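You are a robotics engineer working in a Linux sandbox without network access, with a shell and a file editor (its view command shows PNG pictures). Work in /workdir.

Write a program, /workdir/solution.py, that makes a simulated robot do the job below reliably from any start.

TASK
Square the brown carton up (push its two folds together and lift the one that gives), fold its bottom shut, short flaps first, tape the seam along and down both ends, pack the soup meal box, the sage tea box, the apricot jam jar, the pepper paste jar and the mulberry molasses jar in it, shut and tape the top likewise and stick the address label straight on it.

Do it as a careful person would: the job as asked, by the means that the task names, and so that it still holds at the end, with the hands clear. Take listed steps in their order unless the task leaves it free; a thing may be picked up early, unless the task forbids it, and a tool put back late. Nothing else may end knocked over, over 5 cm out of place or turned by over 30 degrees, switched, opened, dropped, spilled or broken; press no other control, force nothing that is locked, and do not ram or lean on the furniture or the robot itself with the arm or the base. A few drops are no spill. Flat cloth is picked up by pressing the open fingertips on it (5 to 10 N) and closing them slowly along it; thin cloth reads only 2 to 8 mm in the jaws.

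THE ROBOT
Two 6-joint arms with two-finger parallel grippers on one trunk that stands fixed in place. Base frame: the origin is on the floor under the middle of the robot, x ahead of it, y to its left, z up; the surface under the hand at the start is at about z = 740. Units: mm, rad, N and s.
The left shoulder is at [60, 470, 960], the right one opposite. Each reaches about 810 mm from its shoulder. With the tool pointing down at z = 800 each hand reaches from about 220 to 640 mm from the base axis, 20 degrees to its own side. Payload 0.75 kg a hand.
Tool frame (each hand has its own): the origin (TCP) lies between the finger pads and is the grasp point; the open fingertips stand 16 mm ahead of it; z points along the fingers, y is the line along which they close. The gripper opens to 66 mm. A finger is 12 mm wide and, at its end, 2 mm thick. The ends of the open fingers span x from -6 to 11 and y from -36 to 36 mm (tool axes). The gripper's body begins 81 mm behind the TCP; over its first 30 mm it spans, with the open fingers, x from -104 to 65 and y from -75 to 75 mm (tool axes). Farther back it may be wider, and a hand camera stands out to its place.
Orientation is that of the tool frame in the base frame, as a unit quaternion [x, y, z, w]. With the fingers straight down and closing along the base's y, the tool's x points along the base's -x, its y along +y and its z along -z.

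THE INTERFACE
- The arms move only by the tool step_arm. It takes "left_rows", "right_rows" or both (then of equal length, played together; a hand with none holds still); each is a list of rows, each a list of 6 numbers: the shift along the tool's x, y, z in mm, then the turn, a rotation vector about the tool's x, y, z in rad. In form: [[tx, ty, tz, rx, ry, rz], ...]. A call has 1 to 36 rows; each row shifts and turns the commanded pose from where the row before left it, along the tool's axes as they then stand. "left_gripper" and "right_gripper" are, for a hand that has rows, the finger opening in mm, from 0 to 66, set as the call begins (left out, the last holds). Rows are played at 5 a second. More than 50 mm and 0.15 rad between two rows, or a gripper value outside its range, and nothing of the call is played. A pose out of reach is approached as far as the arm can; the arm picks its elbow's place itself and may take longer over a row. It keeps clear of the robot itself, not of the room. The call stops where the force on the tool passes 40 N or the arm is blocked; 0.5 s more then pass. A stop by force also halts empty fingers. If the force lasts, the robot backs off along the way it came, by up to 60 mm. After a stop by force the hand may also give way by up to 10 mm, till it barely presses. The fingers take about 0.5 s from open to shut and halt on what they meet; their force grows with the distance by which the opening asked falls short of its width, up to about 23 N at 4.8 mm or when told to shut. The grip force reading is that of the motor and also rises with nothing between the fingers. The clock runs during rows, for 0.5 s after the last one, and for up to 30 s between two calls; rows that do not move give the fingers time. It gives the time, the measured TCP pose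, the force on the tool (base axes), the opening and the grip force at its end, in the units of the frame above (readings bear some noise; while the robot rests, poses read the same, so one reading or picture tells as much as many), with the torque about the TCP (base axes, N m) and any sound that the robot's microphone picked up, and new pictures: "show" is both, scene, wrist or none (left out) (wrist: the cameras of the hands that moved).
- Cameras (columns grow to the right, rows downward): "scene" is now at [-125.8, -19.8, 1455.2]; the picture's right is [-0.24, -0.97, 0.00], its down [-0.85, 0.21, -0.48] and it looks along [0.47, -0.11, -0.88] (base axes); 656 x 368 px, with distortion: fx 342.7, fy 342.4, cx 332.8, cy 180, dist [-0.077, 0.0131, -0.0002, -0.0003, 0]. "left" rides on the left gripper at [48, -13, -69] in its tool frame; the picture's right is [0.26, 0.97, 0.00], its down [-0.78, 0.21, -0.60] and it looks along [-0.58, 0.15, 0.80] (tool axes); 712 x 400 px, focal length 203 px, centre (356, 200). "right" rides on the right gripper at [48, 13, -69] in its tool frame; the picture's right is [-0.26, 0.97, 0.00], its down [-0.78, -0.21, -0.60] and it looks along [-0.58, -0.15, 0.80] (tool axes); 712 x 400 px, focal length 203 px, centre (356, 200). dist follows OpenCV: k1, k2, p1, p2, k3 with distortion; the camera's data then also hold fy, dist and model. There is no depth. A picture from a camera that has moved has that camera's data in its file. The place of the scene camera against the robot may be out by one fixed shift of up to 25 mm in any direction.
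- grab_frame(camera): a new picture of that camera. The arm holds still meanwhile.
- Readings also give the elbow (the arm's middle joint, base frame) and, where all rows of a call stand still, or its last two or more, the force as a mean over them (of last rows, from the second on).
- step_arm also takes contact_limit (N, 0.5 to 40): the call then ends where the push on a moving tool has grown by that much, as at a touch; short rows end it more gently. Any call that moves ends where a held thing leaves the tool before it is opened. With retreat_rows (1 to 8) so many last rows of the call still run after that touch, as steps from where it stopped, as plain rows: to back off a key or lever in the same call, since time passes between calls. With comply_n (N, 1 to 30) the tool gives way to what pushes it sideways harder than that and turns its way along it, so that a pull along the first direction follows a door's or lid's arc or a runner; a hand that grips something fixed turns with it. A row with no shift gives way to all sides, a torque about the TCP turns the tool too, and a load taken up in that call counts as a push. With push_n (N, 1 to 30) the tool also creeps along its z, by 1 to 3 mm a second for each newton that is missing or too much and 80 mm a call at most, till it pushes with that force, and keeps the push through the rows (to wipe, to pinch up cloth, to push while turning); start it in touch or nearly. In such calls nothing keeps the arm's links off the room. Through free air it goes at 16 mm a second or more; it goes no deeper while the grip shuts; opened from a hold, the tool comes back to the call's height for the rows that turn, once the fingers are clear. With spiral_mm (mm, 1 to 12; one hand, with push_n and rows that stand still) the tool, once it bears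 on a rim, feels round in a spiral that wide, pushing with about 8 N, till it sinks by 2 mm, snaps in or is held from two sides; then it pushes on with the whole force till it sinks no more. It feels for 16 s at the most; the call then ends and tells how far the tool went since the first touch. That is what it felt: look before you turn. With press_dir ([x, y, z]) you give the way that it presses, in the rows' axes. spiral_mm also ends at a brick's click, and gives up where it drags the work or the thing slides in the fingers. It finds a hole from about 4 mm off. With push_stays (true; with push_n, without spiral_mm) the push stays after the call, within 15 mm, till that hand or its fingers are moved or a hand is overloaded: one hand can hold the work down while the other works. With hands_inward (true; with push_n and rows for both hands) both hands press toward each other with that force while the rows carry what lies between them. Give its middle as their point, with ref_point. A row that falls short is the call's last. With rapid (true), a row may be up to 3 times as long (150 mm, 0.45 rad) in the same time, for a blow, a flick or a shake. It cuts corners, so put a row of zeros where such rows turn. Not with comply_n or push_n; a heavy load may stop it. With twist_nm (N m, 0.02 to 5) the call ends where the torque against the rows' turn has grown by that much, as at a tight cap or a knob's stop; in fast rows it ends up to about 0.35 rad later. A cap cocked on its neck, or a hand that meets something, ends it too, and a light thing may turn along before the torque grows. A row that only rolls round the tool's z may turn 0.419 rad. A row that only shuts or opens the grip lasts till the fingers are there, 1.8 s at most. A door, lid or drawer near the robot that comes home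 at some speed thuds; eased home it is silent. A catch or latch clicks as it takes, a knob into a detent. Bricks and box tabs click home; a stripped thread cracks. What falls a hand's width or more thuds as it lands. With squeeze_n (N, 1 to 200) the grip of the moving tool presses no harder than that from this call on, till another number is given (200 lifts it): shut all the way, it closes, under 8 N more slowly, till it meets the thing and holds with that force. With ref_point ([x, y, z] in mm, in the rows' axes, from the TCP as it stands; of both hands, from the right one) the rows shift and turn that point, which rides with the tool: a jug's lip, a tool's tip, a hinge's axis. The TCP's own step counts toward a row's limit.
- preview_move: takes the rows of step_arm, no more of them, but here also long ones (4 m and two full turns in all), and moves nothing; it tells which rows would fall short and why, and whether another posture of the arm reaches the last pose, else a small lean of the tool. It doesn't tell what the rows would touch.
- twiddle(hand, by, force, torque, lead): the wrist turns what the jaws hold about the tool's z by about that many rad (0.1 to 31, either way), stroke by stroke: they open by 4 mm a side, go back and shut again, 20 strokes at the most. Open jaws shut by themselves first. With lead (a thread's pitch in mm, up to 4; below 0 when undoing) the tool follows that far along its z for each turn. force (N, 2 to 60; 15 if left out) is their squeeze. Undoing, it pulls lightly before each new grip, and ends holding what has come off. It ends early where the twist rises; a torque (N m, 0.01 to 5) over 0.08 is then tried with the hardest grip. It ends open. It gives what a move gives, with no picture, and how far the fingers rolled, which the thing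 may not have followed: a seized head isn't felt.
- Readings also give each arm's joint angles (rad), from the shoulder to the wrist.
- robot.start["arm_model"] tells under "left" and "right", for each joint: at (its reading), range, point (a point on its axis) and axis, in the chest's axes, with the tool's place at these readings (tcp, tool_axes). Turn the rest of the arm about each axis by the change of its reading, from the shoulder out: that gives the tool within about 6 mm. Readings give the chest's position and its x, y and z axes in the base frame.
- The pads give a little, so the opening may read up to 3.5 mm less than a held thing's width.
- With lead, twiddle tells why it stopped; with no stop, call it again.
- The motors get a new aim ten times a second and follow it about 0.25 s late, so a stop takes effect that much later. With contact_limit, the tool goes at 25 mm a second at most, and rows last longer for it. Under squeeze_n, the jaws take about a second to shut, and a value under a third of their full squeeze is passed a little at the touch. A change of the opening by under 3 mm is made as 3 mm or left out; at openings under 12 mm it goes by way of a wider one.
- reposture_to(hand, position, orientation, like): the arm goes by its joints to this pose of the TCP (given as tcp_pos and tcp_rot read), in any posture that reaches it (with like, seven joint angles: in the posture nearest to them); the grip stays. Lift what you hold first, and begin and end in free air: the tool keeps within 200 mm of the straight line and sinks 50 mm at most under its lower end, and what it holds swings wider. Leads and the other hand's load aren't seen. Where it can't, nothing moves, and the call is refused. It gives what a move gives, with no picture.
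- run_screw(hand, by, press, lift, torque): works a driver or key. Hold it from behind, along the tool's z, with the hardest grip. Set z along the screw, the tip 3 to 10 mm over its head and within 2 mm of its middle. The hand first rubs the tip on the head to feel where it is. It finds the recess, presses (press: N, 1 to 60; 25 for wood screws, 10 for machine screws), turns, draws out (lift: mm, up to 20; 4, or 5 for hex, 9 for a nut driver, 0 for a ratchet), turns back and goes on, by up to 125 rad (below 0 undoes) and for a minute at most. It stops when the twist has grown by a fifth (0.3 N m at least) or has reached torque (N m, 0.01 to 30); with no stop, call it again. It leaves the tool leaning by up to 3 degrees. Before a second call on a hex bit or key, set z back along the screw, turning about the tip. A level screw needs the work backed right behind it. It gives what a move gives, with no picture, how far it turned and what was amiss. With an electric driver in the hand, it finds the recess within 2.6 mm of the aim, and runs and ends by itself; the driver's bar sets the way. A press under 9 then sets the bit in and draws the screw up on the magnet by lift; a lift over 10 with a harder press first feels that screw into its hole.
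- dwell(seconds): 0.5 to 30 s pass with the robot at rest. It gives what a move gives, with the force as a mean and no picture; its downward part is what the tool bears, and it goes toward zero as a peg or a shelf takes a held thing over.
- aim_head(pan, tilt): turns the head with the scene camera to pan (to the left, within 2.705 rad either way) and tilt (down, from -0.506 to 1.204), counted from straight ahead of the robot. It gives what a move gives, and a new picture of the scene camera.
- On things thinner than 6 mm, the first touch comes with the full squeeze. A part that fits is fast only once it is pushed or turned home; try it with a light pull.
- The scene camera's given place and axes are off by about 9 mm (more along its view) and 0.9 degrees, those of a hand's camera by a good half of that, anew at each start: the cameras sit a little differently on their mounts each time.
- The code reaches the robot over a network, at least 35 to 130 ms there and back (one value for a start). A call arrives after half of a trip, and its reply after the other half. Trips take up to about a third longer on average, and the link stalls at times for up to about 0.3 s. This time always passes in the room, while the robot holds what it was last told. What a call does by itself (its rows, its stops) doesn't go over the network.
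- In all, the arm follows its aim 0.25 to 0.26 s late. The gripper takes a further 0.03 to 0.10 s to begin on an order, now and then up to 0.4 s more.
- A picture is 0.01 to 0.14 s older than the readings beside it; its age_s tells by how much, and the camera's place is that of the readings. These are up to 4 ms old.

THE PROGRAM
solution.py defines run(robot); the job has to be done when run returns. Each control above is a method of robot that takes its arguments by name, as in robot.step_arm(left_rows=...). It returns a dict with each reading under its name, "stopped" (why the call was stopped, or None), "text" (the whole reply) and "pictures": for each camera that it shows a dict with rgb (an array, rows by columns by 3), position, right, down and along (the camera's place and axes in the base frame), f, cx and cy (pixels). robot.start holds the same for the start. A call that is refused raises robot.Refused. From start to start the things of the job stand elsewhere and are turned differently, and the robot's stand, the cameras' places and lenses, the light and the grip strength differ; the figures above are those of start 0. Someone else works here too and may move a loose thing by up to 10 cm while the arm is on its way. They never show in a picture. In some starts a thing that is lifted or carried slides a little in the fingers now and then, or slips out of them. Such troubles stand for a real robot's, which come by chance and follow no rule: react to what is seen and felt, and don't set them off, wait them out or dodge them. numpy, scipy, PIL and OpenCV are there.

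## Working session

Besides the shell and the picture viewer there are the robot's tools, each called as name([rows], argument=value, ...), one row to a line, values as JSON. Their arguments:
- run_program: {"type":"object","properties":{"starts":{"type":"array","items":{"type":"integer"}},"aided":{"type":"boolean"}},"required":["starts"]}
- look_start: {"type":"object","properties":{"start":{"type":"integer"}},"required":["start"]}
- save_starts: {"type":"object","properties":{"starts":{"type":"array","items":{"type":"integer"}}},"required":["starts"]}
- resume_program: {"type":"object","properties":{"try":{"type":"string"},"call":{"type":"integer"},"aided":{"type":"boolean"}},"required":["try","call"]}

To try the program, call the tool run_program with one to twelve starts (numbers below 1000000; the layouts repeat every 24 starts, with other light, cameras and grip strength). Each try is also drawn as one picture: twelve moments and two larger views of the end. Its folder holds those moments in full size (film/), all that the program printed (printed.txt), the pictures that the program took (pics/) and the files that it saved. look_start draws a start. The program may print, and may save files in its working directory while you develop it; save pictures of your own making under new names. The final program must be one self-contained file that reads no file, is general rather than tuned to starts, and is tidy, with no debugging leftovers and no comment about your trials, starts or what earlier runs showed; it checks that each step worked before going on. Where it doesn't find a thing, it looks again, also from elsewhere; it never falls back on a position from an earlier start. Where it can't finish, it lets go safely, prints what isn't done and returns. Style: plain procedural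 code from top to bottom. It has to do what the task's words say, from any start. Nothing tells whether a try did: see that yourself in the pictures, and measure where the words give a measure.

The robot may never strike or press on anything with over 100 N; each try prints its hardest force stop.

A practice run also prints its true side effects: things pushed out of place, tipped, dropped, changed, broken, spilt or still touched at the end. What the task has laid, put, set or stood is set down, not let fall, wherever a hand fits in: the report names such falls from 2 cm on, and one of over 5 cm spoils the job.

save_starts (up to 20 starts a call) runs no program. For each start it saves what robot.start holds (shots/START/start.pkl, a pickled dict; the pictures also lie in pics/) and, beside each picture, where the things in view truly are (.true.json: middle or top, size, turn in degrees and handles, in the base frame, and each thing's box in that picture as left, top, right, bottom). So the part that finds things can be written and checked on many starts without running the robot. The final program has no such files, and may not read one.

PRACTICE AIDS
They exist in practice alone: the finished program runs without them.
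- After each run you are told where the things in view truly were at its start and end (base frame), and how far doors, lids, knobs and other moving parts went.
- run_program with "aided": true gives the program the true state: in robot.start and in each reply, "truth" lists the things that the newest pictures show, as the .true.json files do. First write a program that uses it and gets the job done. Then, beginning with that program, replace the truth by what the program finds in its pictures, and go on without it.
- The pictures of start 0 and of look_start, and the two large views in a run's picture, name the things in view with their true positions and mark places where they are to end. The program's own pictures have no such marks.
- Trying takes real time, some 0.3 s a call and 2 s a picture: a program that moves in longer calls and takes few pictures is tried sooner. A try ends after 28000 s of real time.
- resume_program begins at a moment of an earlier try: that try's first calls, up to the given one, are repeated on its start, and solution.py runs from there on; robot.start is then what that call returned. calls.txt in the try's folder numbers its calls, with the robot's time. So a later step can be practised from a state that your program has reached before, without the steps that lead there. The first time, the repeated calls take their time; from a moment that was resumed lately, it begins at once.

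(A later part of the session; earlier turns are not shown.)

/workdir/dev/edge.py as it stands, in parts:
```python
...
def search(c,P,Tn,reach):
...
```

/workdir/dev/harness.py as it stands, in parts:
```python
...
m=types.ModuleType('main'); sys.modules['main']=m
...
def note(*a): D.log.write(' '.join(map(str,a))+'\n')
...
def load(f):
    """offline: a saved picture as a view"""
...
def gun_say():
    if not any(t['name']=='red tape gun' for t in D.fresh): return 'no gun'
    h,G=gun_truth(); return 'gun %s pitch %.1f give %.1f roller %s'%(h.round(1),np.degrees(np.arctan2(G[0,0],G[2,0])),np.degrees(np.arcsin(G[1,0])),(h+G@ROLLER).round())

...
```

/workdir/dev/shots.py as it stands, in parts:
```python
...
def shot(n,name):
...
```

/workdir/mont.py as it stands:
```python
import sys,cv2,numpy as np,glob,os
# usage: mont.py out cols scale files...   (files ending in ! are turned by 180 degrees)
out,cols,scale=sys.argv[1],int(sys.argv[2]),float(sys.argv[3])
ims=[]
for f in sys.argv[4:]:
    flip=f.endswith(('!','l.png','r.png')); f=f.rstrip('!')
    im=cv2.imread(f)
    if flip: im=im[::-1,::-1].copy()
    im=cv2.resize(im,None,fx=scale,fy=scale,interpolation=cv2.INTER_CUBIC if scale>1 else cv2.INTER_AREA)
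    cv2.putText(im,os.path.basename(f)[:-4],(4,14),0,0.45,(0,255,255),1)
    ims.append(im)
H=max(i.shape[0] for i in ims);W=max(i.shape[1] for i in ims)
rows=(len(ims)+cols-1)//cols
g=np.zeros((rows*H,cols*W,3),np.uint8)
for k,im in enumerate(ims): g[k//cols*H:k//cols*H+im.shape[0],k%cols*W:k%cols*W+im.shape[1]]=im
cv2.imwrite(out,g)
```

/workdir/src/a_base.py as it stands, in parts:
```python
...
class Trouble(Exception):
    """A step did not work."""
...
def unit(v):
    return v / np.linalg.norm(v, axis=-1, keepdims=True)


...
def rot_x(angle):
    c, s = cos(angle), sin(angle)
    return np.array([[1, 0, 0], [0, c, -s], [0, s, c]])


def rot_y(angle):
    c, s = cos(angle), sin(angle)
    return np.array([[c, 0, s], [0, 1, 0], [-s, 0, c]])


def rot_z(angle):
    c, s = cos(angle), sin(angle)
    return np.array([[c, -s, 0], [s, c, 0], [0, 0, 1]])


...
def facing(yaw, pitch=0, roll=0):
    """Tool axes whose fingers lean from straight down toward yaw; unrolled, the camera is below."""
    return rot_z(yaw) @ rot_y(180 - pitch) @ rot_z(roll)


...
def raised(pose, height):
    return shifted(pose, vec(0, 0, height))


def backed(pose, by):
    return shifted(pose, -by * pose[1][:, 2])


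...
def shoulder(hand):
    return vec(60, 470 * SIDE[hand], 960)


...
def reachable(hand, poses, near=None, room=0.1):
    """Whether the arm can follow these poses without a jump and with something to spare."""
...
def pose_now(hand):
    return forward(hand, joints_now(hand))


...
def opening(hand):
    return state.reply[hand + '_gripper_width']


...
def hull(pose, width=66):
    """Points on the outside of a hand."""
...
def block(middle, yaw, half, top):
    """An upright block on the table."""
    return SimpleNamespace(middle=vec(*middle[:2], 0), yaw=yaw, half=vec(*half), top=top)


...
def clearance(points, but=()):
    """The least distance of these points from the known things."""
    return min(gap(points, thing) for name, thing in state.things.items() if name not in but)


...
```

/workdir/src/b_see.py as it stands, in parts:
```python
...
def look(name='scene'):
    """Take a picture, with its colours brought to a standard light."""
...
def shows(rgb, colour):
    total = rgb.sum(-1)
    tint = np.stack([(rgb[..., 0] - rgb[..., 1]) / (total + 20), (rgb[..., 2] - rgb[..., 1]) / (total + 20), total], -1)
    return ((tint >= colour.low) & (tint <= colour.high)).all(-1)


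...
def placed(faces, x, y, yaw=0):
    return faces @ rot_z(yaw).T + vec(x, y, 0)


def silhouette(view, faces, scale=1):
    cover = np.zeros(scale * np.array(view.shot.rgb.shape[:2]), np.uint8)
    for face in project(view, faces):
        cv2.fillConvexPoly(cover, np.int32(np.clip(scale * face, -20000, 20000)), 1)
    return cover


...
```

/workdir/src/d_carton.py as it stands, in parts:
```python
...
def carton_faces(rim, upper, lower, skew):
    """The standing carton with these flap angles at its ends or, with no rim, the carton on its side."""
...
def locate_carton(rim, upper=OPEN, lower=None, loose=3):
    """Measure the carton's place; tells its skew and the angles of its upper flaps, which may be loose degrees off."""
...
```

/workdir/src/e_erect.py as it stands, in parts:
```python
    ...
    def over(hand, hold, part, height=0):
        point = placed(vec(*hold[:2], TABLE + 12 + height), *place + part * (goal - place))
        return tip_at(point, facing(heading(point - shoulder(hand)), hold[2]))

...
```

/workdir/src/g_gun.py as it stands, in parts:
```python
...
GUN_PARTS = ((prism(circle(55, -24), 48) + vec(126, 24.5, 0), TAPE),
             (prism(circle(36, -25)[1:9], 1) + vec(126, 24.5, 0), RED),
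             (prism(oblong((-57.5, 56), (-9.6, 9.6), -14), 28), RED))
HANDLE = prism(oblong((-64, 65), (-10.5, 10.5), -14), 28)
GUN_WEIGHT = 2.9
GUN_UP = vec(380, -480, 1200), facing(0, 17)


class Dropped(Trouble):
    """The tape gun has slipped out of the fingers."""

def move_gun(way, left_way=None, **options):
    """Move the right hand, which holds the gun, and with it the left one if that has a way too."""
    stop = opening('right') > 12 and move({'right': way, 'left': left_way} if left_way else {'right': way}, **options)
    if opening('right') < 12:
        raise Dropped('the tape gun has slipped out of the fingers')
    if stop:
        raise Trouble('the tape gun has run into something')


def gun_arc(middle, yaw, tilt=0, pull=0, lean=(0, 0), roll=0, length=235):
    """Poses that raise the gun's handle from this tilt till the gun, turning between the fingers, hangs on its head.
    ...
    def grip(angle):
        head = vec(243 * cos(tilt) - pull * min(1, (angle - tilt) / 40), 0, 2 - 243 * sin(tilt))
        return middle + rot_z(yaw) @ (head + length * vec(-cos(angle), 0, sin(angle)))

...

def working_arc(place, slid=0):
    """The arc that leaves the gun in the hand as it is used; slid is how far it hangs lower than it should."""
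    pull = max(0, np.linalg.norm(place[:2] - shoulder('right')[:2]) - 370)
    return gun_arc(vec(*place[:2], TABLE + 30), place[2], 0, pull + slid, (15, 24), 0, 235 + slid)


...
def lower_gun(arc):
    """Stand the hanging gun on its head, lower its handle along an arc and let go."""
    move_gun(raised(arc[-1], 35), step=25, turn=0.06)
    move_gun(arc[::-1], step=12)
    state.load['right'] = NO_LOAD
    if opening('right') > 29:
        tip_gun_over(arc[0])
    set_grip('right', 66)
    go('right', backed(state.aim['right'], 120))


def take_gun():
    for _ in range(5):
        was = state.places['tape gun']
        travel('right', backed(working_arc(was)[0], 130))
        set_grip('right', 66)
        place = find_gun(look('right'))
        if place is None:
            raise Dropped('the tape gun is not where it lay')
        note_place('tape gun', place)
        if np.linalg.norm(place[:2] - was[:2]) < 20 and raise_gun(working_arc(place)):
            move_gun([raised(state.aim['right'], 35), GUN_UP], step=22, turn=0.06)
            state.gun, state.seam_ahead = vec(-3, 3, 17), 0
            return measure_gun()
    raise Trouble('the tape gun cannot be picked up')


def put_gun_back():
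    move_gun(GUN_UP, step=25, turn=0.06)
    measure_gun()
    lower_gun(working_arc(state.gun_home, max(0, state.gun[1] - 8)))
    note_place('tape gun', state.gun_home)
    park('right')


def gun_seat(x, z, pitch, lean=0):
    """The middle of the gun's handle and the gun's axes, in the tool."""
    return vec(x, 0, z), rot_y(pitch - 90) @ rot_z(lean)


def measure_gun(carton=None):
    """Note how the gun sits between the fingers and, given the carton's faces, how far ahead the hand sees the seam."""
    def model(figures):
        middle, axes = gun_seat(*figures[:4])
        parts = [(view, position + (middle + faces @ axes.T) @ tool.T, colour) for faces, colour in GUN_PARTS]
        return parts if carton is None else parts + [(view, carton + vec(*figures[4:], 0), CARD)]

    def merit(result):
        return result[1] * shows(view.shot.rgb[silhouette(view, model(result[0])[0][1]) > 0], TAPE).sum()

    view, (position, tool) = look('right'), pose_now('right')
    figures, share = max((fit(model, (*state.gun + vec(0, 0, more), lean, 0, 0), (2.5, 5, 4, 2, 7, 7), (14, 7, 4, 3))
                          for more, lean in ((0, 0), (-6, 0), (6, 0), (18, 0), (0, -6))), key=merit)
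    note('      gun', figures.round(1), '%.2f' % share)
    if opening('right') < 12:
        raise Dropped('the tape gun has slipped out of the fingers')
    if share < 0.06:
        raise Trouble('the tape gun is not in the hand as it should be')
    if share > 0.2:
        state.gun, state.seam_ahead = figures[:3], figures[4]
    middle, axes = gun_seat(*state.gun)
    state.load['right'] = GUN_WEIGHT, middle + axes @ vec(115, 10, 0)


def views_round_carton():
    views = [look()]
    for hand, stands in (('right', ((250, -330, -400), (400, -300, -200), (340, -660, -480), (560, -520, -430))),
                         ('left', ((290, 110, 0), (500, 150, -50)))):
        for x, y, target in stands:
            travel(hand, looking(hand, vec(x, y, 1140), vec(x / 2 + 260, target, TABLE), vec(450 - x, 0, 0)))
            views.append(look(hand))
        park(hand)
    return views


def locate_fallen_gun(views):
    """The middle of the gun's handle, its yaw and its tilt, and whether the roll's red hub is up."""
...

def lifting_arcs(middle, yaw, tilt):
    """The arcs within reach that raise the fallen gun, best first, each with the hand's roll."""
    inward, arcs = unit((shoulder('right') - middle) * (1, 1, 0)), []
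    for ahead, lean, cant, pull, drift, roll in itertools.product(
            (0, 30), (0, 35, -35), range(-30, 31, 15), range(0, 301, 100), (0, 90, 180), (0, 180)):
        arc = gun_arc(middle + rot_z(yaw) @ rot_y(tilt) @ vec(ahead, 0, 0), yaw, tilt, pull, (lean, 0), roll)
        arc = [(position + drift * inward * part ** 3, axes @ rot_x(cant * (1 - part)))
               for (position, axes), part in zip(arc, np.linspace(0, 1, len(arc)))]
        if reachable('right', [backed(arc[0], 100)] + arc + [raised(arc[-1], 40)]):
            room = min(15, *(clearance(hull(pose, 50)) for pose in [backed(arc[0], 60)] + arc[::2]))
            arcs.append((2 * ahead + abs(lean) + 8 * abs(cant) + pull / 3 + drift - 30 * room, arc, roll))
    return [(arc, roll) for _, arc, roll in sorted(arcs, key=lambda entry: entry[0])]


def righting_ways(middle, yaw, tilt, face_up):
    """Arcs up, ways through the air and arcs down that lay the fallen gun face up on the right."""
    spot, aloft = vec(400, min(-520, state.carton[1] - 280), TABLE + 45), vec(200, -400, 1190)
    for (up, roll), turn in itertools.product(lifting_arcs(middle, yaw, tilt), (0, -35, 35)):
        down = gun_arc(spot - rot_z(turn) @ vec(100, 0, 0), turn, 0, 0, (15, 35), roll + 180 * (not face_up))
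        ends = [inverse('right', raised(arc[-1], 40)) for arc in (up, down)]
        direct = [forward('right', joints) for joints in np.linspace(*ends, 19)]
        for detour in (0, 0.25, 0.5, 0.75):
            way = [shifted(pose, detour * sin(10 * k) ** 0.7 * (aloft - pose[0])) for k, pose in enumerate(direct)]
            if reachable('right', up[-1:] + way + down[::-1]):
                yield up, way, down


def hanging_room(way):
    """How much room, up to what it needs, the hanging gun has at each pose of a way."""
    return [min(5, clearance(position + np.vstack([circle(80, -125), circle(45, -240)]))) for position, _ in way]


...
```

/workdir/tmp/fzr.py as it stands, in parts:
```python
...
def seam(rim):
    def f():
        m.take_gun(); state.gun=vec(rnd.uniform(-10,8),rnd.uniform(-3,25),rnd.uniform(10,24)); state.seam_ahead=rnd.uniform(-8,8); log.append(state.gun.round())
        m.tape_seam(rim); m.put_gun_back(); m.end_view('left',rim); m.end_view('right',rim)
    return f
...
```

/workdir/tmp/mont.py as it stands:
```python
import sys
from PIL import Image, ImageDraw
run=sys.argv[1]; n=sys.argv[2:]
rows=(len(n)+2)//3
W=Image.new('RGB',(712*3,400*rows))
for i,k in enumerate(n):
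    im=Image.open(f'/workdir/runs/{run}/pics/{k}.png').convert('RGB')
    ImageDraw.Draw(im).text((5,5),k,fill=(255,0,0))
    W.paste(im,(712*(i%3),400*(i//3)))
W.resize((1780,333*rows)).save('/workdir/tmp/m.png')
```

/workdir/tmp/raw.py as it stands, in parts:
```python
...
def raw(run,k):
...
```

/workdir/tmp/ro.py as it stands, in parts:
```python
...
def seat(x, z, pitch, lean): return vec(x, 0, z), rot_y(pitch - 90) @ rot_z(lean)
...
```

View /workdir/tmp/m.png

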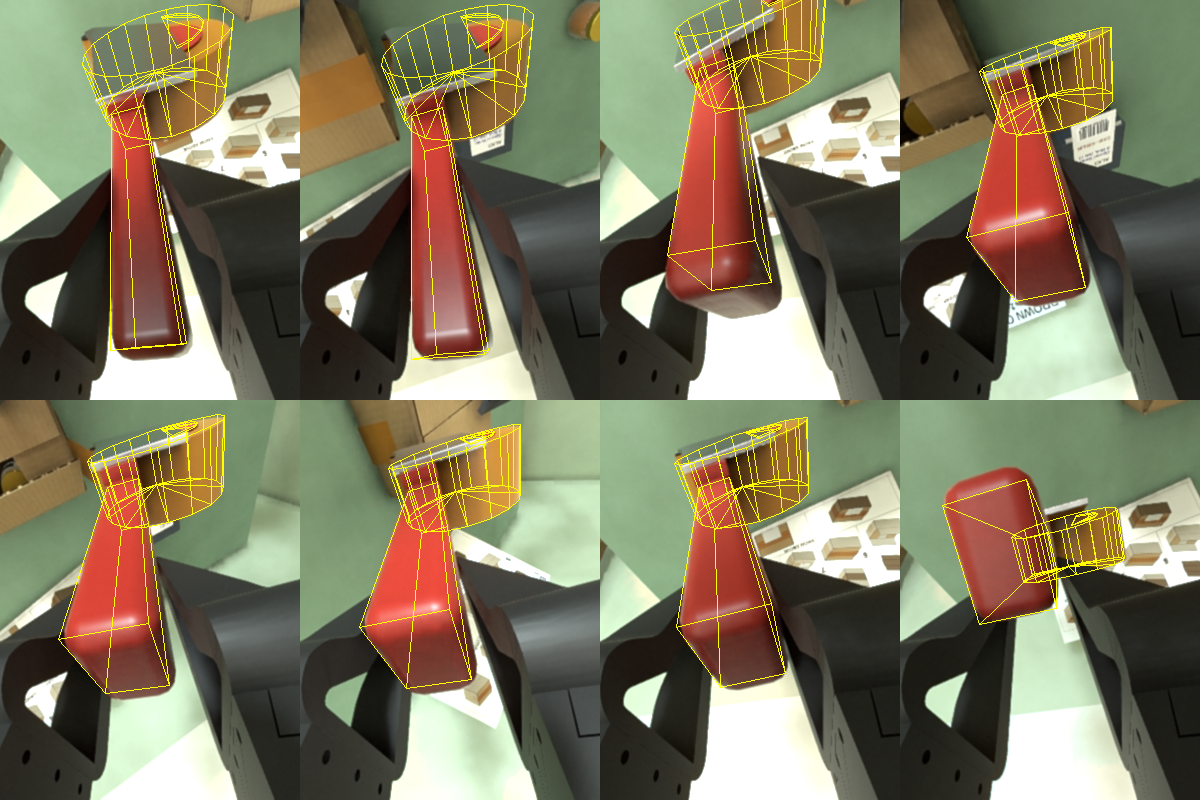

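```bash
cd /workdir && python3 - <<'E'
s=open('src/g_gun.py').read()
def rep(a,b):
    global s
    assert s.count(a)==1,a
    s=s.replace(a,b)
rep("""GUN_UP = vec(380, -480, 1200), facing(0, 17)
""","""GUN_UP = vec(380, -480, 1200), facing(0, 17)
SEAT = vec(-3, 3, 17)  # how the gun should sit in the tool: x and z of the handle's middle, and its pitch
""")
rep('''def move_gun(way, left_way=None, **options):
    """Move the right hand, which holds the gun, and with it the left one if that has a way too."""
''','''def move_gun(way, left_way=None, **options):
    """Move the right hand, which holds the gun, and with it the left one if that has a way too.

    A stop is in order only where the table takes the handle over.
    """
''')
rep("""    if stop:
        raise Trouble('the tape gun has run into something')""","""    if stop and max(pose_now('right')[0][2], way[-1][0][2]) > TABLE + 90:
        raise Trouble('the tape gun has run into something')""")
rep('''def working_arc(place, slid=0):
    """The arc that leaves the gun in the hand as it is used; slid is how far it hangs lower than it should."""
    pull = max(0, np.linalg.norm(place[:2] - shoulder('right')[:2]) - 370)
    return gun_arc(vec(*place[:2], TABLE + 30), place[2], 0, pull + slid, (15, 24), 0, 235 + slid)
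''','''def working_arc(place, seat=SEAT):
    """The arc that leaves the gun in the hand as it is used, or that lays it down from the seat it has slid into."""
    higher, longer, steeper = np.maximum(seat - SEAT - 5, 0)
    pull = longer + max(0, np.linalg.norm(place[:2] - shoulder('right')[:2]) - 370)
    return gun_arc(vec(*place[:2], TABLE + 30 + higher), place[2], 0, pull, (15, 24 + steeper), 0, 235 + longer)
''')
rep("move_gun(raised(arc[-1], 35), step=25, turn=0.06)","move_gun([raised(arc[-1], 35)], step=25, turn=0.06)")
rep("""def take_gun():
    for _ in range(5):""","""def take_gun():
    \"\"\"Pick the gun up; if it slides on the way, lay it down and take it afresh.\"\"\"
    for _ in range(6):""")
rep("""            state.gun, state.seam_ahead = vec(-3, 3, 17), 0
            return measure_gun()
""","""            state.gun, state.seam_ahead = SEAT, 0
            if measure_gun() and (np.abs(state.gun - SEAT) < (11, 18, 14)).all():
                return
            put_gun_back()
""")
rep("""    move_gun(GUN_UP, step=25, turn=0.06)
    measure_gun()
    lower_gun(working_arc(state.gun_home, max(0, state.gun[1] - 8)))
""","""    move_gun([GUN_UP], step=25, turn=0.06)
    measure_gun()
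    lower_gun(working_arc(state.gun_home, state.gun))
""")
a=s.index("def measure_gun(carton=None):"); b=s.index("def views_round_carton():")
s=s[:a]+'''def in_hand(faces, *seat):
    """Where faces of the gun are when it has this seat."""
    (position, tool), (middle, axes) = pose_now('right'), gun_seat(*seat)
    return position + (middle + faces @ axes.T) @ tool.T


def likely_seats(view):
    """The three seats, of all, in which the handle best covers what is red in the hand's picture."""
    worth = 2.0 * shows(view.shot.rgb, RED) + shows(view.shot.rgb, BLACK) - 1
    seats = itertools.product(range(-16, 25, 6), range(-10, 41, 10), range(-33, 58, 10), [0])
    return sorted(seats, key=lambda seat: worth[silhouette(view, in_hand(HANDLE, *seat)) > 0].sum())[-3:]


def measure_gun(carton=None):
    """Note how the gun sits between the fingers and, given the carton's faces, how far ahead the hand sees the seam.

    Tells if the picture showed it clearly.
    """
    def model(figures):
        parts = [(view, in_hand(faces, *figures[:4]), colour) for faces, colour in GUN_PARTS]
        return parts if carton is None else parts + [(view, carton + vec(*figures[4:], 0), CARD)]

    def merit(result):
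        return result[1] * shows(view.shot.rgb[silhouette(view, model(result[0])[0][1]) > 0], TAPE).sum()

    def best_fit(seats):
        return max((fit(model, (*seat, 0, 0), (2.5, 5, 4, 2, 7, 7), (14, 7, 4, 3)) for seat in seats), key=merit)

    view = look('right')
    near = best_fit((*state.gun + vec(0, 0, more), lean) for more, lean in ((0, 0), (-6, 0), (6, 0), (18, 0), (0, -6)))
    far = best_fit(likely_seats(view))
    figures, share = far if merit(far) > 1.25 * merit(near) else near
    note('      gun', figures.round(1), '%.2f' % share, 'far' if figures is far[0] else '')
    if opening('right') < 12:
        raise Dropped('the tape gun has slipped out of the fingers')
    if share < 0.06:
        raise Trouble('the tape gun is not in the hand as it should be')
    if share > 0.2:
        state.gun, state.seam_ahead = figures[:3], figures[4]
    middle, axes = gun_seat(*state.gun)
    state.load['right'] = GUN_WEIGHT, middle + axes @ vec(115, 10, 0)
    return share > 0.2


'''+s[b:]
open('src/g_gun.py','w').write(s)
E
grep -n "move_gun(" src/*.py
cat > tmp/gm4.py <<'E'
import sys; sys.path.insert(0,'/workdir/dev')
from harness import *
L=[]; m.note=lambda *a:L.append(a)
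n=0
for f in sorted(glob.glob('runs/1[6-8][0-9]_*/log.txt')):
    ls=open(f).read().split('\n'); prev=None
    for i,l in enumerate(ls):
        g=re.match(r'      gun \[(.*)\] (.*)',l)
        if not g: continue
        v=vec(*map(float,g.group(1).split())); k=int(ls[i-1].split()[0][1:]); p=os.path.dirname(f)+'/im/%03dr.png'%k
        take='take_gun' in ls[i-1]
        if (take or 'put_gun' in ls[i-1]) and os.path.exists(p):
            view=load(p); state.gun=SEAT if take or prev is None else prev; state.load={}; t=time.time()
            try: measure_gun()
            except Trouble as e: print(p,e); continue
            n+=1
            if L[-1][-1] or np.abs(state.gun-v[:3]).max()>2 or (take and not (np.abs(state.gun - SEAT) < (11, 18, 14)).all()): print(p,take,v[:4],g.group(2),L[-1][1:],'%.1f'%(time.time()-t))
        prev=v[:3]
print(n)
E
time python3 tmp/gm4.py
```

```text
src/g_gun.py:20:def move_gun(way, left_way=None, **options):
src/g_gun.py:70:    move_gun(arc[1:], step=15)
src/g_gun.py:77:    move_gun([raised(arc[-1], 35)], step=25, turn=0.06)
src/g_gun.py:78:    move_gun(arc[::-1], step=12)
src/g_gun.py:97:            move_gun([raised(state.aim['right'], 35), GUN_UP], step=22, turn=0.06)
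src/g_gun.py:106:    move_gun([GUN_UP], step=25, turn=0.06)
src/g_gun.py:265:                move_gun(way, step=22, turn=0.06)
src/g_tape.py:48:    move_gun([gun_aim(rim, *stage) for stage in stages], holds, step=step, turn=0.04)
0
real	0m0.439s
user	0m0.559s
sys	0m0.048s
```

```bash
cd /workdir && grep -n -B2 "      gun " runs/177_start14/log.txt | head -12; ls runs/177_start14 runs/177_start14/im | head -20; for d in runs/*/im; do n=$(ls $d | wc -l); [ $n -gt 20 ] && echo -n "$d:$n "; done; df -h /workdir | tail -1
```

```text
465-#294 measure_gun.look
466-#295 measure_gun.look C[283, -197, 866] y-89 t90 bB52 bW91 fB52 rB88 rW88
467:      gun [-1.5  3.1 16.6  0.6  0.   0. ] 0.50
--
485-#304 measure_gun.look
486-#305 measure_gun.look C[286, -200, 866] y-90 t90 bB51 bW90 fB90 lB90 lW89 rB90
487:      gun [-1.3  2.  16.5  0.1 -2.9 -0.7] 0.65
--
492-#308 measure_gun.look
493-#309 measure_gun.look C[286, -200, 866] y-90 t90 bB51 bW90 fB90 lB90 lW89 rB90
494:      gun [-0.7  3.9 15.7  0.5 -3.2 -0.7] 0.66
--
runs/177_start14:
calls.txt
film
film.png
im
log.txt
pics
printed.txt
solution.py
st

runs/177_start14/im:
003s.pkl
003s.png
004s.pkl
004s.png
007l.pkl
007l.png
010l.pkl
010l.png
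runs/010_start0/im:54 runs/011_start0/im:40 runs/012_start0/im:48 runs/013_start0/im:33 runs/014_start0/im:59 runs/015_start0/im:33 runs/016_start0/im:36 runs/017_start0/im:36 runs/018_start0/im:43 runs/019_start0/im:105 runs/021_start0/im:60 runs/022_start0/im:105 runs/023_start0/im:60 runs/024_start0/im:34 runs/025_start0/im:60 runs/026_start0/im:42 runs/027_start0/im:45 runs/028_start0/im:47 runs/029_start0/im:37 runs/030_start0/im:35 runs/031_start0/im:31 runs/032_start0/im:34 runs/033_start0/im:34 runs/034_start0/im:42 runs/035_start0/im:21 runs/036_start0/im:46 runs/037_start0/im:23 runs/038_start0/im:25 runs/039_start0/im:43 runs/040_start0/im:23 runs/042_start0/im:28 runs/043_start0/im:42 runs/044_start0/im:37 runs/048_start0/im:25 runs/049_start0/im:35 runs/050_start0/im:35 runs/051_start0/im:30 runs/052_start0/im:24 runs/053_start0/im:35 runs/054_start0/im:38 runs/055_start0/im:37 runs/056_start0/im:59 runs/057_start0/im:52 runs/058_start0/im:44 runs/059_start0/im:42 runs/060_start0/im:42 runs/062_start0/im:48 runs/063_start0/im:27 runs/064_start0/im:24 runs/065_start0/im:36 runs/066_start0/im:42 runs/068_start0/im:30 runs/069_start0/im:39 runs/070_start0/im:42 runs/072_start0/im:36 runs/073_start0/im:33 runs/074_start0/im:24 runs/075_start0/im:145 runs/075_start10/im:145 runs/075_start5/im:145 runs/076_start0/im:48 runs/076_start1/im:48 runs/076_start10/im:48 runs/076_start11/im:48 runs/076_start3/im:48 runs/076_start4/im:48 runs/076_start7/im:48 runs/076_start9/im:48 runs/077_start0/im:48 runs/077_start1/im:46 runs/077_start3/im:44 runs/079_start0/im:74 runs/079_start3/im:48 runs/082_start0/im:78 runs/086_start0/im:22 runs/090_start0/im:22 runs/091_start0/im:24 runs/094_start0/im:56 runs/100_start0/im:74 runs/101_start0/im:38 runs/102_start0/im:30 runs/103_start0/im:52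 runs/104_start0/im:26 runs/107_start0/im:22 runs/108_start0/im:42 runs/111_start0/im:86 runs/113_start0/im:36 runs/115_start0/im:30 runs/116_start0/im:46 runs/117_start0/im:72 runs/118_start1/im:72 runs/118_start2/im:64 runs/118_start3/im:72 runs/118_start4/im:54 runs/119_start4/im:32 runs/120_start1/im:40 runs/121_start0/im:22 runs/122_start1/im:30 runs/123_start0/im:34 runs/126_start1/im:62 runs/126_start2/im:94 runs/126_start3/im:52 runs/126_start4/im:60 runs/130_start1/im:86 runs/130_start2/im:80 runs/130_start3/im:216 runs/130_start4/im:100 runs/133_start1/im:126 runs/133_start2/im:114 runs/133_start4/im:116 runs/133_start5/im:252 runs/134_start1/im:68 runs/135_start2/im:66 runs/136_start5/im:72 runs/137_start1/im:68 runs/138_start2/im:36 runs/139_start5/im:68 runs/140_start2/im:50 runs/141_start6/im:238 runs/141_start7/im:238 runs/141_start8/im:228 runs/141_start9/im:60 runs/142_start10/im:250 runs/142_start11/im:246 runs/142_start24/im:260 runs/142_start25/im:248 runs/142_start26/im:122 runs/142_start9/im:258 runs/143_start26/im:22 runs/144_start26/im:38 runs/145_start26/im:120 runs/145_start27/im:250 runs/145_start28/im:242 runs/145_start29/im:256 runs/146_start26/im:248 runs/146_start30/im:254 runs/146_start31/im:264 runs/146_start32/im:248 runs/146_start50/im:60 runs/149_start269/im:278 runs/149_start289/im:252 runs/149_start314/im:248 runs/149_start33/im:224 runs/149_start34/im:132 runs/149_start50/im:248 runs/150_start33/im:208 runs/150_start34/im:250 runs/152_start28/im:54 runs/152_start33/im:52 runs/152_start34/im:54 runs/153_start33/im:250 runs/153_start48/im:316 runs/153_start49/im:244 runs/153_start51/im:242 runs/153_start52/im:94 runs/153_start53/im:256 runs/156_start49/im:58 runs/157_start49/im:90 runs/158_start49/im:114 runs/159_start49/im:64 runs/160_start49/im:32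 runs/161_start49/im:80 runs/162_start49/im:128 runs/163_start49/im:244 runs/164_start54/im:262 runs/164_start55/im:268 runs/164_start56/im:82 runs/164_start57/im:258 runs/164_start58/im:258 runs/164_start59/im:284 runs/165_start56/im:24 runs/166_start57/im:38 runs/167_start57/im:40 runs/168_start57/im:24 runs/169_start72/im:266 runs/169_start73/im:174 runs/169_start74/im:98 runs/169_start75/im:256 runs/169_start76/im:252 runs/169_start78/im:262 runs/170_start74/im:254 runs/170_start77/im:264 runs/170_start79/im:268 runs/170_start80/im:258 runs/170_start81/im:258 runs/170_start82/im:260 runs/170_start83/im:248 runs/174_start12/im:266 runs/174_start14/im:110 runs/174_start16/im:268 runs/175_start14/im:48 runs/176_start14/im:94 runs/176_start38/im:92 runs/176_start40/im:290 runs/177_start14/im:304 runs/177_start38/im:278 runs/182_start64/im:272 runs/183_start64/im:90 runs/184_start64/im:72 runs/187_start103/im:34 /dev/vda        252G   12G   70G  15% /
```

```bash
cd /workdir && cat > tmp/gm4.py <<'E'
import sys; sys.path.insert(0,'/workdir/dev')
from harness import *
L=[]; m.note=lambda *a:L.append(a)
n=0
for f in sorted(glob.glob('runs/1[6-8][0-9]_*/log.txt')):
    ls=open(f).read().split('\n'); prev=None; last=''
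    for i,l in enumerate(ls):
        if l.startswith('#') and 'measure_gun' not in l: last=l
        g=re.match(r'      gun \[(.*)\] (.*)',l)
        if not g: continue
        v=vec(*map(float,g.group(1).split())); k=int(ls[i-1].split()[0][1:]); p=os.path.dirname(f)+'/im/%03dr.png'%k
        take='take_gun' in last
        if os.path.exists(p) and len(v)==6:
            view=load(p); state.gun=SEAT if take or prev is None else prev; state.load={}; t=time.time()
            carton=None
            if not(take or 'put_gun' in last):
                c=[x for x in ls[:i] if x.startswith('      carton')][-1]; c=vec(*map(float,re.search(r'\[(.*?)\]',c).group(1).split()))
                rim=TOP_RIM if any('== turn_over' in x for x in ls[:i]) else BOTTOM_RIM
                far=90 if pose_now('right')[0][1]<c[1]-200 else 52
                carton=placed(carton_faces(rim, (90, 90, far, 90), SHUT if rim == TOP_RIM else OPEN, 0), *c)
            try: measure_gun(carton)
            except Trouble as e: print(p,e); continue
            n+=1
            if L[-1][-1] or np.abs(state.gun-v[:3]).max()>4 or (take and not (np.abs(state.gun - SEAT) < (11, 18, 14)).all()): print(p,take,v[:4],g.group(2),L[-1][1:],'%.1f'%(time.time()-t),flush=True)
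        prev=v[:3]
print(n)
E
time timeout 560 python3 tmp/gm4.py
```

```text
runs/164_start57/im/257r.png False [ 0.4  4.6 11.8 -2.4] 0.25 (array([-5.5,  6.6, 14.7, -5. ,  0. ,  0. ]), '0.37', '') 0.7
runs/164_start57/im/526r.png False [ 0.9  3.6 12.1 -2.6] 0.25 (array([-4.3,  5.8, 14.6, -5.1,  0. ,  0. ]), '0.33', '') 0.6
runs/164_start59/im/232r.png False [ 0.   4.2 14.1 -5.7] 0.39 (array([-2.1, -0.2, 12.1, -6.4,  1.5,  4.1]), '0.37', '') 0.6
runs/164_start59/im/585r.png False [-3.9 -2.9 17.1 -5.8] 0.42 (array([-0.6,  4. , 12.7, -6.6,  0. ,  0. ]), '0.43', '') 0.5
runs/169_start75/im/259r.png False [-0.6  5.1 15.7 -0.4] 0.62 (array([ 1. , -2.9, 15.9, -1.9, -0.6,  0.4]), '0.61', '') 0.7
runs/169_start76/im/515r.png False [ 5.4  1.   9.7 -1.8] 0.23 (array([-4.7,  2.8, 16.6, -4.9, -2.7, -1.8]), '0.22', '') 0.8
runs/169_start76/im/525r.png False [ 5.8  0.7  9.8 -2.2] 0.27 (array([ 1.7,  3. , 11.1, -4.7,  0. ,  0. ]), '0.32', '') 0.7
runs/170_start77/im/300r.png False [-0.7 10.3 15.6 -1.5] 0.44 (array([-0.2,  4.8, 15.6, -2.5,  0. ,  0. ]), '0.44', '') 0.5
runs/170_start77/im/567r.png False [-1.9  1.1 16.4 -0.4] 0.30 (array([-1.4,  5.6, 15.9,  0.3, -5.2, -2.3]), '0.44', 'far') 0.6
runs/170_start79/im/598r.png False [-4.6  3.5 17.5 -0.5] 0.31 (array([-2.7, 11.7, 15.7,  0.6,  3.9, -6.1]), '0.39', 'far') 1.0
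runs/170_start81/im/534r.png False [-3.   5.5 16.3  0. ] 0.35 (array([-2.5, 10.7, 15.9,  0.9, -7.2, -0.8]), '0.45', 'far') 0.7
runs/170_start83/im/245r.png False [-8.8  1.1 19.3 -3.7] 0.36 (array([-6.1,  7.3, 15.1, -4.2,  0. ,  0. ]), '0.44', '') 0.5
278
real	3m30.619s
user	3m29.111s
sys	0m1.380s
```

```bash
cd /workdir && python3 - <<'E'
import sys; sys.path.insert(0,'/workdir/dev')
from harness import *
for p in ('runs/170_start77/im/567r.png','runs/170_start79/im/598r.png','runs/170_start81/im/534r.png','runs/170_start81/im/524r.png','runs/170_start79/im/594r.png'):
    try: load(p); print(p,gun_say())
    except Exception as e: print(p,e)
E
grep "      gun" runs/170_start77/log.txt runs/170_start79/log.txt runs/170_start81/log.txt
```

```text
runs/170_start77/im/567r.png gun [-3.1  1.   5.2] pitch 15.6 give -0.8 roller [ 59. -36. 228.]
runs/170_start79/im/598r.png gun [-3.1  3.   9. ] pitch 16.1 give -1.3 roller [ 61. -36. 231.]
runs/170_start81/im/534r.png gun [2.1 1.9 6.4] pitch 14.5 give -0.9 roller [ 60. -35. 231.]
runs/170_start81/im/524r.png gun [-0.8 -0.5  6.4] pitch 15.6 give -0.3 roller [ 61. -35. 230.]
runs/170_start79/im/594r.png [Errno 2] No such file or directory: 'runs/170_start79/im/594r.pkl'
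runs/170_start77/log.txt:      gun [-0.7  1.8 17.8  0.   0.   0. ] 0.55
runs/170_start77/log.txt:      gun [ 0.1  1.3 16.9 -0.1  0.8 -4.7] 0.61
runs/170_start77/log.txt:      gun [ 0.4  0.3 17.   0.  -0.2 -6.5] 0.71
runs/170_start77/log.txt:      gun [-0.3  1.5 16.7 -0.7 -8.2 -5.9] 0.37
runs/170_start77/log.txt:      gun [-0.7 10.3 15.6 -1.5  0.   0. ] 0.44
runs/170_start77/log.txt:      gun [-2.1  3.6 16.5  0.7  0.   0. ] 0.50
runs/170_start77/log.txt:      gun [-0.9  1.9 16.3  0.3  0.2 -8.3] 0.56
runs/170_start77/log.txt:      gun [-0.2 -0.4 16.  -0.2 -1.5 -6.2] 0.69
runs/170_start77/log.txt:      gun [-1.9  1.1 16.4 -0.4 -6.  -2.4] 0.30
runs/170_start77/log.txt:      gun [-1.1  2.6 15.5 -2.4  0.   0. ] 0.41
runs/170_start79/log.txt:      gun [-4.4  1.1 16.7  0.2  0.   0. ] 0.41
runs/170_start79/log.txt:      gun [-4.6  1.7 17.   0.2  0.8 -4.2] 0.47
runs/170_start79/log.txt:      gun [-3.7  2.5 16.1  0.2 -0.1 -3.7] 0.55
runs/170_start79/log.txt:      gun [-4.3  4.2 16.3 -0.3 -6.2 -4.4] 0.37
runs/170_start79/log.txt:      gun [-6.3  8.3 17.4 -4.7  0.   0. ] 0.43
runs/170_start79/log.txt:      gun [-4.5  1.8 18.1  0.5  0.   0. ] 0.40
runs/170_start79/log.txt:      gun [-4.8  1.2 18.   0.3  0.8 -5.9] 0.50
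runs/170_start79/log.txt:      gun [-4.   2.2 18.   0.2 -0.9 -4. ] 0.62
runs/170_start79/log.txt:      gun [-4.6  3.5 17.5 -0.5  5.1 -6. ] 0.31
runs/170_start79/log.txt:      gun [-6.5  8.4 18.  -5.1  0.   0. ] 0.40
runs/170_start81/log.txt:      gun [-3.6  3.6 15.5  0.6  0.   0. ] 0.55
runs/170_start81/log.txt:      gun [-4.2  3.6 15.4  0.6 -3.  -1.6] 0.62
runs/170_start81/log.txt:      gun [-4.2  1.8 15.9  0.5 -3.7 -2.1] 0.70
runs/170_start81/log.txt:      gun [-5.5  2.6 15.6  0.  -6.9 -3.6] 0.37
runs/170_start81/log.txt:      gun [-3.8 10.8 15.5 -1.9  0.   0. ] 0.50
runs/170_start81/log.txt:      gun [-2.8  1.9 17.1  0.1  0.   0. ] 0.47
runs/170_start81/log.txt:      gun [-0.9  0.9 15.5 -0.5 -2.1 -4. ] 0.54
runs/170_start81/log.txt:      gun [-0.2  4.9 15.7  0.4 -3.6 -2.7] 0.68
runs/170_start81/log.txt:      gun [-3.   5.5 16.3  0.  -6.8 -0.9] 0.35
runs/170_start81/log.txt:      gun [-2.   8.  16.2 -2.7  0.   0. ] 0.40
```

```bash
cd /workdir && ls runs/185_start103/pics | grep png | tr '\n' ' ' | sed 's/.png//g' | cut -c300-; python3 tmp/mont.py 185_start103 $(ls runs/185_start103/pics | grep png | sed 's/.png//' | awk -F_ '$1>280' | head -9)
```

```text
4_left 168_scene 171_scene 182_scene 201_scene 218_scene 242_scene 253_scene 290_scene 291_scene 295_right 305_right 306_scene 311_scene 315_right 319_right 330_right 340_right 346_scene 347_scene 350_right 353_right 356_right 359_right 363_left 366_left 381_scene 382_scene 385_right 388_right 391_right 394_right 398_left 401_left 415_scene 416_scene 419_right 422_right 425_right 428_right 432_left 435_left 450_scene 451_scene 454_right 457_right 460_right 463_right 467_left 470_left 486_scene 487_scene 490_right 493_right 496_right 499_right 503_left 506_left 522_scene 523_scene 526_right 529_right 532_right 535_right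 539_left 542_left 558_scene 559_scene 562_right 565_right 568_right 571_right 575_left 578_left 
```

```bash
cd /workdir && python3 - <<'E'
s=open('src/g_gun.py').read()
a="    figures, share = far if merit(far) > 1.25 * merit(near) else near\n"
assert a in s
s=s.replace(a,"    figures, share = far if merit(far) > 1.25 * merit(near) and np.abs(far[0] - near[0]).max() > 10 else near\n")
open('src/g_gun.py','w').write(s)
E
python3 tmp/mont.py 185_start103 347_scene 350_right 353_right 356_right 359_right 363_left 382_scene 385_right 388_right; cat runs/187_start103/log.txt | tail -5; sed -n 338,382p runs/185_start103/calls.txt | cut -c1-150
```

```text
calibration 0.8521141875939042
== calibrate: call 48
#49 views_from_elsewhere.look C[405, -257, 742] y-93 t0 bW178
== survey: call 49
get_ready 3 calibrate 48 survey 49
338 659.6 s reposture_to
339 661.0 s step_arm
340 662.8 s reposture_to
341 662.9 s grab_frame
342 663.2 s grab_frame
343 665.2 s reposture_to
344 666.2 s dwell
345 666.3 s grab_frame
346 667.8 s reposture_to
347 668.9 s dwell
348 668.9 s grab_frame
349 670.8 s reposture_to
350 671.9 s dwell
351 671.9 s grab_frame
352 675.3 s reposture_to
353 676.4 s dwell
354 676.4 s grab_frame
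355 679.3 s reposture_to
356 681.5 s reposture_to
357 682.5 s dwell
358 682.6 s grab_frame
359 685.8 s reposture_to
360 686.9 s dwell
361 686.9 s grab_frame
362 689.7 s reposture_to
363 698.7 s reposture_to
364 700.2 s step_arm
365 701.9 s step_arm
366 703.7 s step_arm
367 706.4 s step_arm
368 708.1 s step_arm
369 709.5 s step_arm
370 710.2 s reposture_to
371 711.6 s step_arm
372 713.2 s step_arm
373 715.2 s reposture_to
374 715.3 s grab_frame
375 715.7 s grab_frame
376 717.6 s reposture_to
377 718.7 s dwell
378 718.7 s grab_frame
379 720.2 s reposture_to
380 721.3 s dwell
381 721.4 s grab_frame
382 723.2 s reposture_to
```

View /workdir/tmp/m.png

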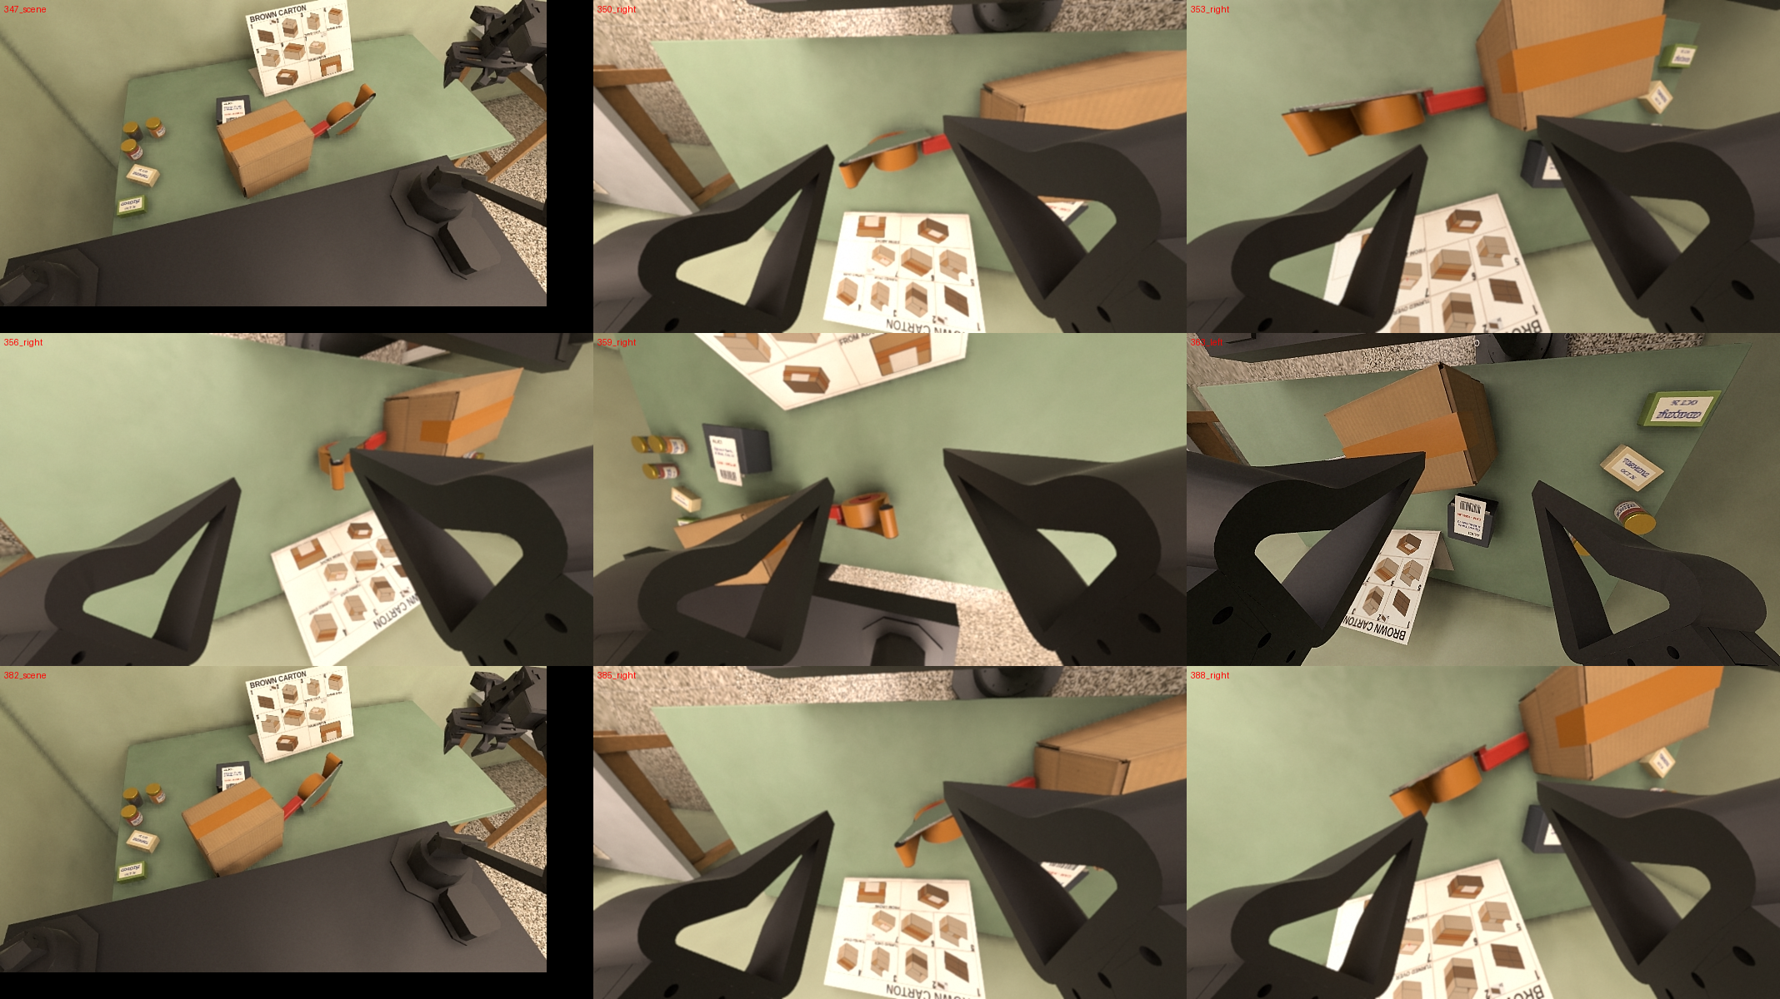

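```bash
cd /workdir && python3 - <<'E'
s=open('src/g_gun.py').read()
def rep(a,b):
    global s
    assert s.count(a)==1,a
    s=s.replace(a,b)
rep("(head + length * vec(-cos(angle), 0, sin(angle)))","(head + length * vec(-cos(max(angle, -tilt)), 0, sin(angle)))")
a=s.index("def lifting_arcs("); b=s.index("def righting_ways(")
s=s[:a]+'''def lifting_arcs(middle, yaw, tilt, face_up):
    """The arcs within reach that raise the fallen gun, best first, each with the hand's roll."""
    def along(distance):
        return middle + rot_z(yaw) @ rot_y(tilt) @ vec(distance, 0, 0)

    def part_of_gun(distance, length):
        return block(along(distance), yaw, (length / 2, 45), max(along(distance)[2] + 40, TABLE + 105 * (not face_up)))

    inward, arcs = unit((shoulder('right') - middle) * (1, 1, 0)), []
    for ahead, lean, cant, pull, drift, roll in itertools.product(
            (0, 15, 30), (0, 20, 35, -20, -35), range(-30, 31, 15), range(0, 301, 100), (0, 90, 180), (0, 180)):
        arc = gun_arc(along(ahead), yaw, tilt, pull, (lean, 0), roll)
        arc = [(position + drift * inward * part ** 3, axes @ rot_x(cant * (1 - part)))
               for (position, axes), part in zip(arc, np.linspace(0, 1, len(arc)))]
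        if reachable('right', [backed(arc[0], 100)] + arc + [raised(arc[-1], 40)]):
            room = min(15, *(clearance(hull(pose, 50)) for pose in [backed(arc[0], 60)] + arc[::2]),
                       *(gap(hull(arc[0], 50), part_of_gun(*part)) for part in ((130, 100), (210, 60))))
            arcs.append((2 * ahead + abs(lean) + 8 * abs(cant) + pull / 3 + drift - 30 * room, arc, roll))
            note('arc', ahead, lean, cant, pull, drift, roll, room, arcs[-1][0])
    return [(arc, roll) for _, arc, roll in sorted(arcs, key=lambda entry: entry[0])]


'''+s[b:]
rep("itertools.product(lifting_arcs(middle, yaw, tilt), ","itertools.product(lifting_arcs(middle, yaw, tilt, face_up), ")
open('src/g_gun.py','w').write(s)
E
cat > tmp/t3.py <<'E'
import sys; sys.path.insert(0,'/workdir/dev'); sys.path.insert(0,'/workdir/tmp')
from raw import *
run='185_start103'; raw(run,'004_scene'); g=dict(state.gains)
s=pickle.load(open('runs/187_start103/st/0049.pkl','rb'))['state']; vars(state).update(s)
A=[]; m.note=lambda *a:A.append(a[1:]) if a[0]=='arc' else print(*a)
state.things.pop('tape gun'); state.things.pop('flat carton'); state.carton=vec(350,-190,0)
for k in GOODS: state.things.pop(k)
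for ks in ('347_scene 350_right 353_right 356_right 359_right 363_left 366_left','382_scene 385_right 388_right 391_right 394_right 398_left 401_left'):
    V=[raw(run,k) for k in ks.split()]
    m.views_from_elsewhere=lambda:[V[0]]
    m.locate_carton(BOTTOM_RIM,FOLDED); print(state.things['carton'])
    lying=locate_fallen_gun(V); print(lying); A.clear(); t=time.time()
    ways=list(itertools.islice(righting_ways(*lying),40)); print(len(A),len(ways),'%.1fs'%(time.time()-t))
    A.sort(key=lambda a:a[-1])
    for a in A[:8]: print('  ',np.round(a))
    up,way,down=max(ways,key=lambda w:sum(hanging_room(w[1]))); print('chosen',up[0][0],up[0][1][:,2].round(2),up[0][1][:,0].round(2),min(hanging_room(way)),min(clearance(hull(p,50)) for p in up))
E
python3 tmp/t3.py
```

```text
      share 0.79
      carton [339. -89.  15.] skew -0 [53. 88. 53. 88.] cerr ?
namespace(middle=array([339.2, -88.9,   0. ]), yaw=np.float64(14.759435401491025), half=array([ 78. , 113.2]), top=np.float64(963.4147009308316))
      fallen 768 270 -20 1 [ 403. -260.  774.  273.  -32.] share 0.30 hub 0.33
(array([ 402.9, -259.7,  774. ]), np.float64(-86.73225021457131), np.float64(-31.748508622034677), np.False_)
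1055 40 4.3s
   [30.  0.  0.  0.  0.  0. -0. 72.]
   [ 30.   0.   0.   0.  90.   0.  -0. 162.]
   [ 30.   0.   0.   0. 180.   0.  -0. 252.]
   [ 15.   0.   0.   0.   0.   0.  -8. 279.]
   [ 30.  20.  30.   0.   0.   0.  -1. 351.]
   [ 15.   0.   0.   0.  90.   0.  -8. 369.]
   [ 30.   0. -15.   0.   0.   0.  -7. 397.]
   [ 30.   0.  15.   0.   0.   0.  -7. 397.]
chosen [ 404.7 -291.9  795.9] [ 0. -0. -1.] [-0.1  1.  -0. ] 5 22.260633825518596
      share 0.83
      carton [309.   6.  20.] skew 0 [53. 88. 54. 88.] cerr ?
namespace(middle=array([308.8,   6.2,   0. ]), yaw=np.float64(20.04251191393), half=array([ 78. , 113.5]), top=np.float64(962.9973575175055))
      fallen 624 310 -10 -1 [ 377. -163.  771.  301.  -19.] share 0.25 hub 0.22
(array([ 376.9, -162.9,  771.3]), np.float64(-59.08427756132238), np.float64(-18.542962461093527), np.False_)
1384 40 5.1s
   [  15.    0.    0.    0.    0.    0.   13. -356.]
   [  30.    0.    0.    0.    0.    0.   12. -300.]
   [  15.    0.    0.    0.   90.    0.   13. -266.]
   [  30.    0.    0.    0.   90.    0.   12. -210.]
   [  15.    0.    0.    0.  180.    0.   13. -176.]
   [  30.    0.  -15.    0.    0.    0.   11. -157.]
   [  30.    0.   15.    0.    0.    0.   11. -157.]
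   [  30.    0.    0.    0.  180.    0.   12. -120.]
chosen [ 388.1 -181.7  780.6] [ 0. -0. -1.] [-0.5  0.9 -0. ] 5 12.86864683191753
```

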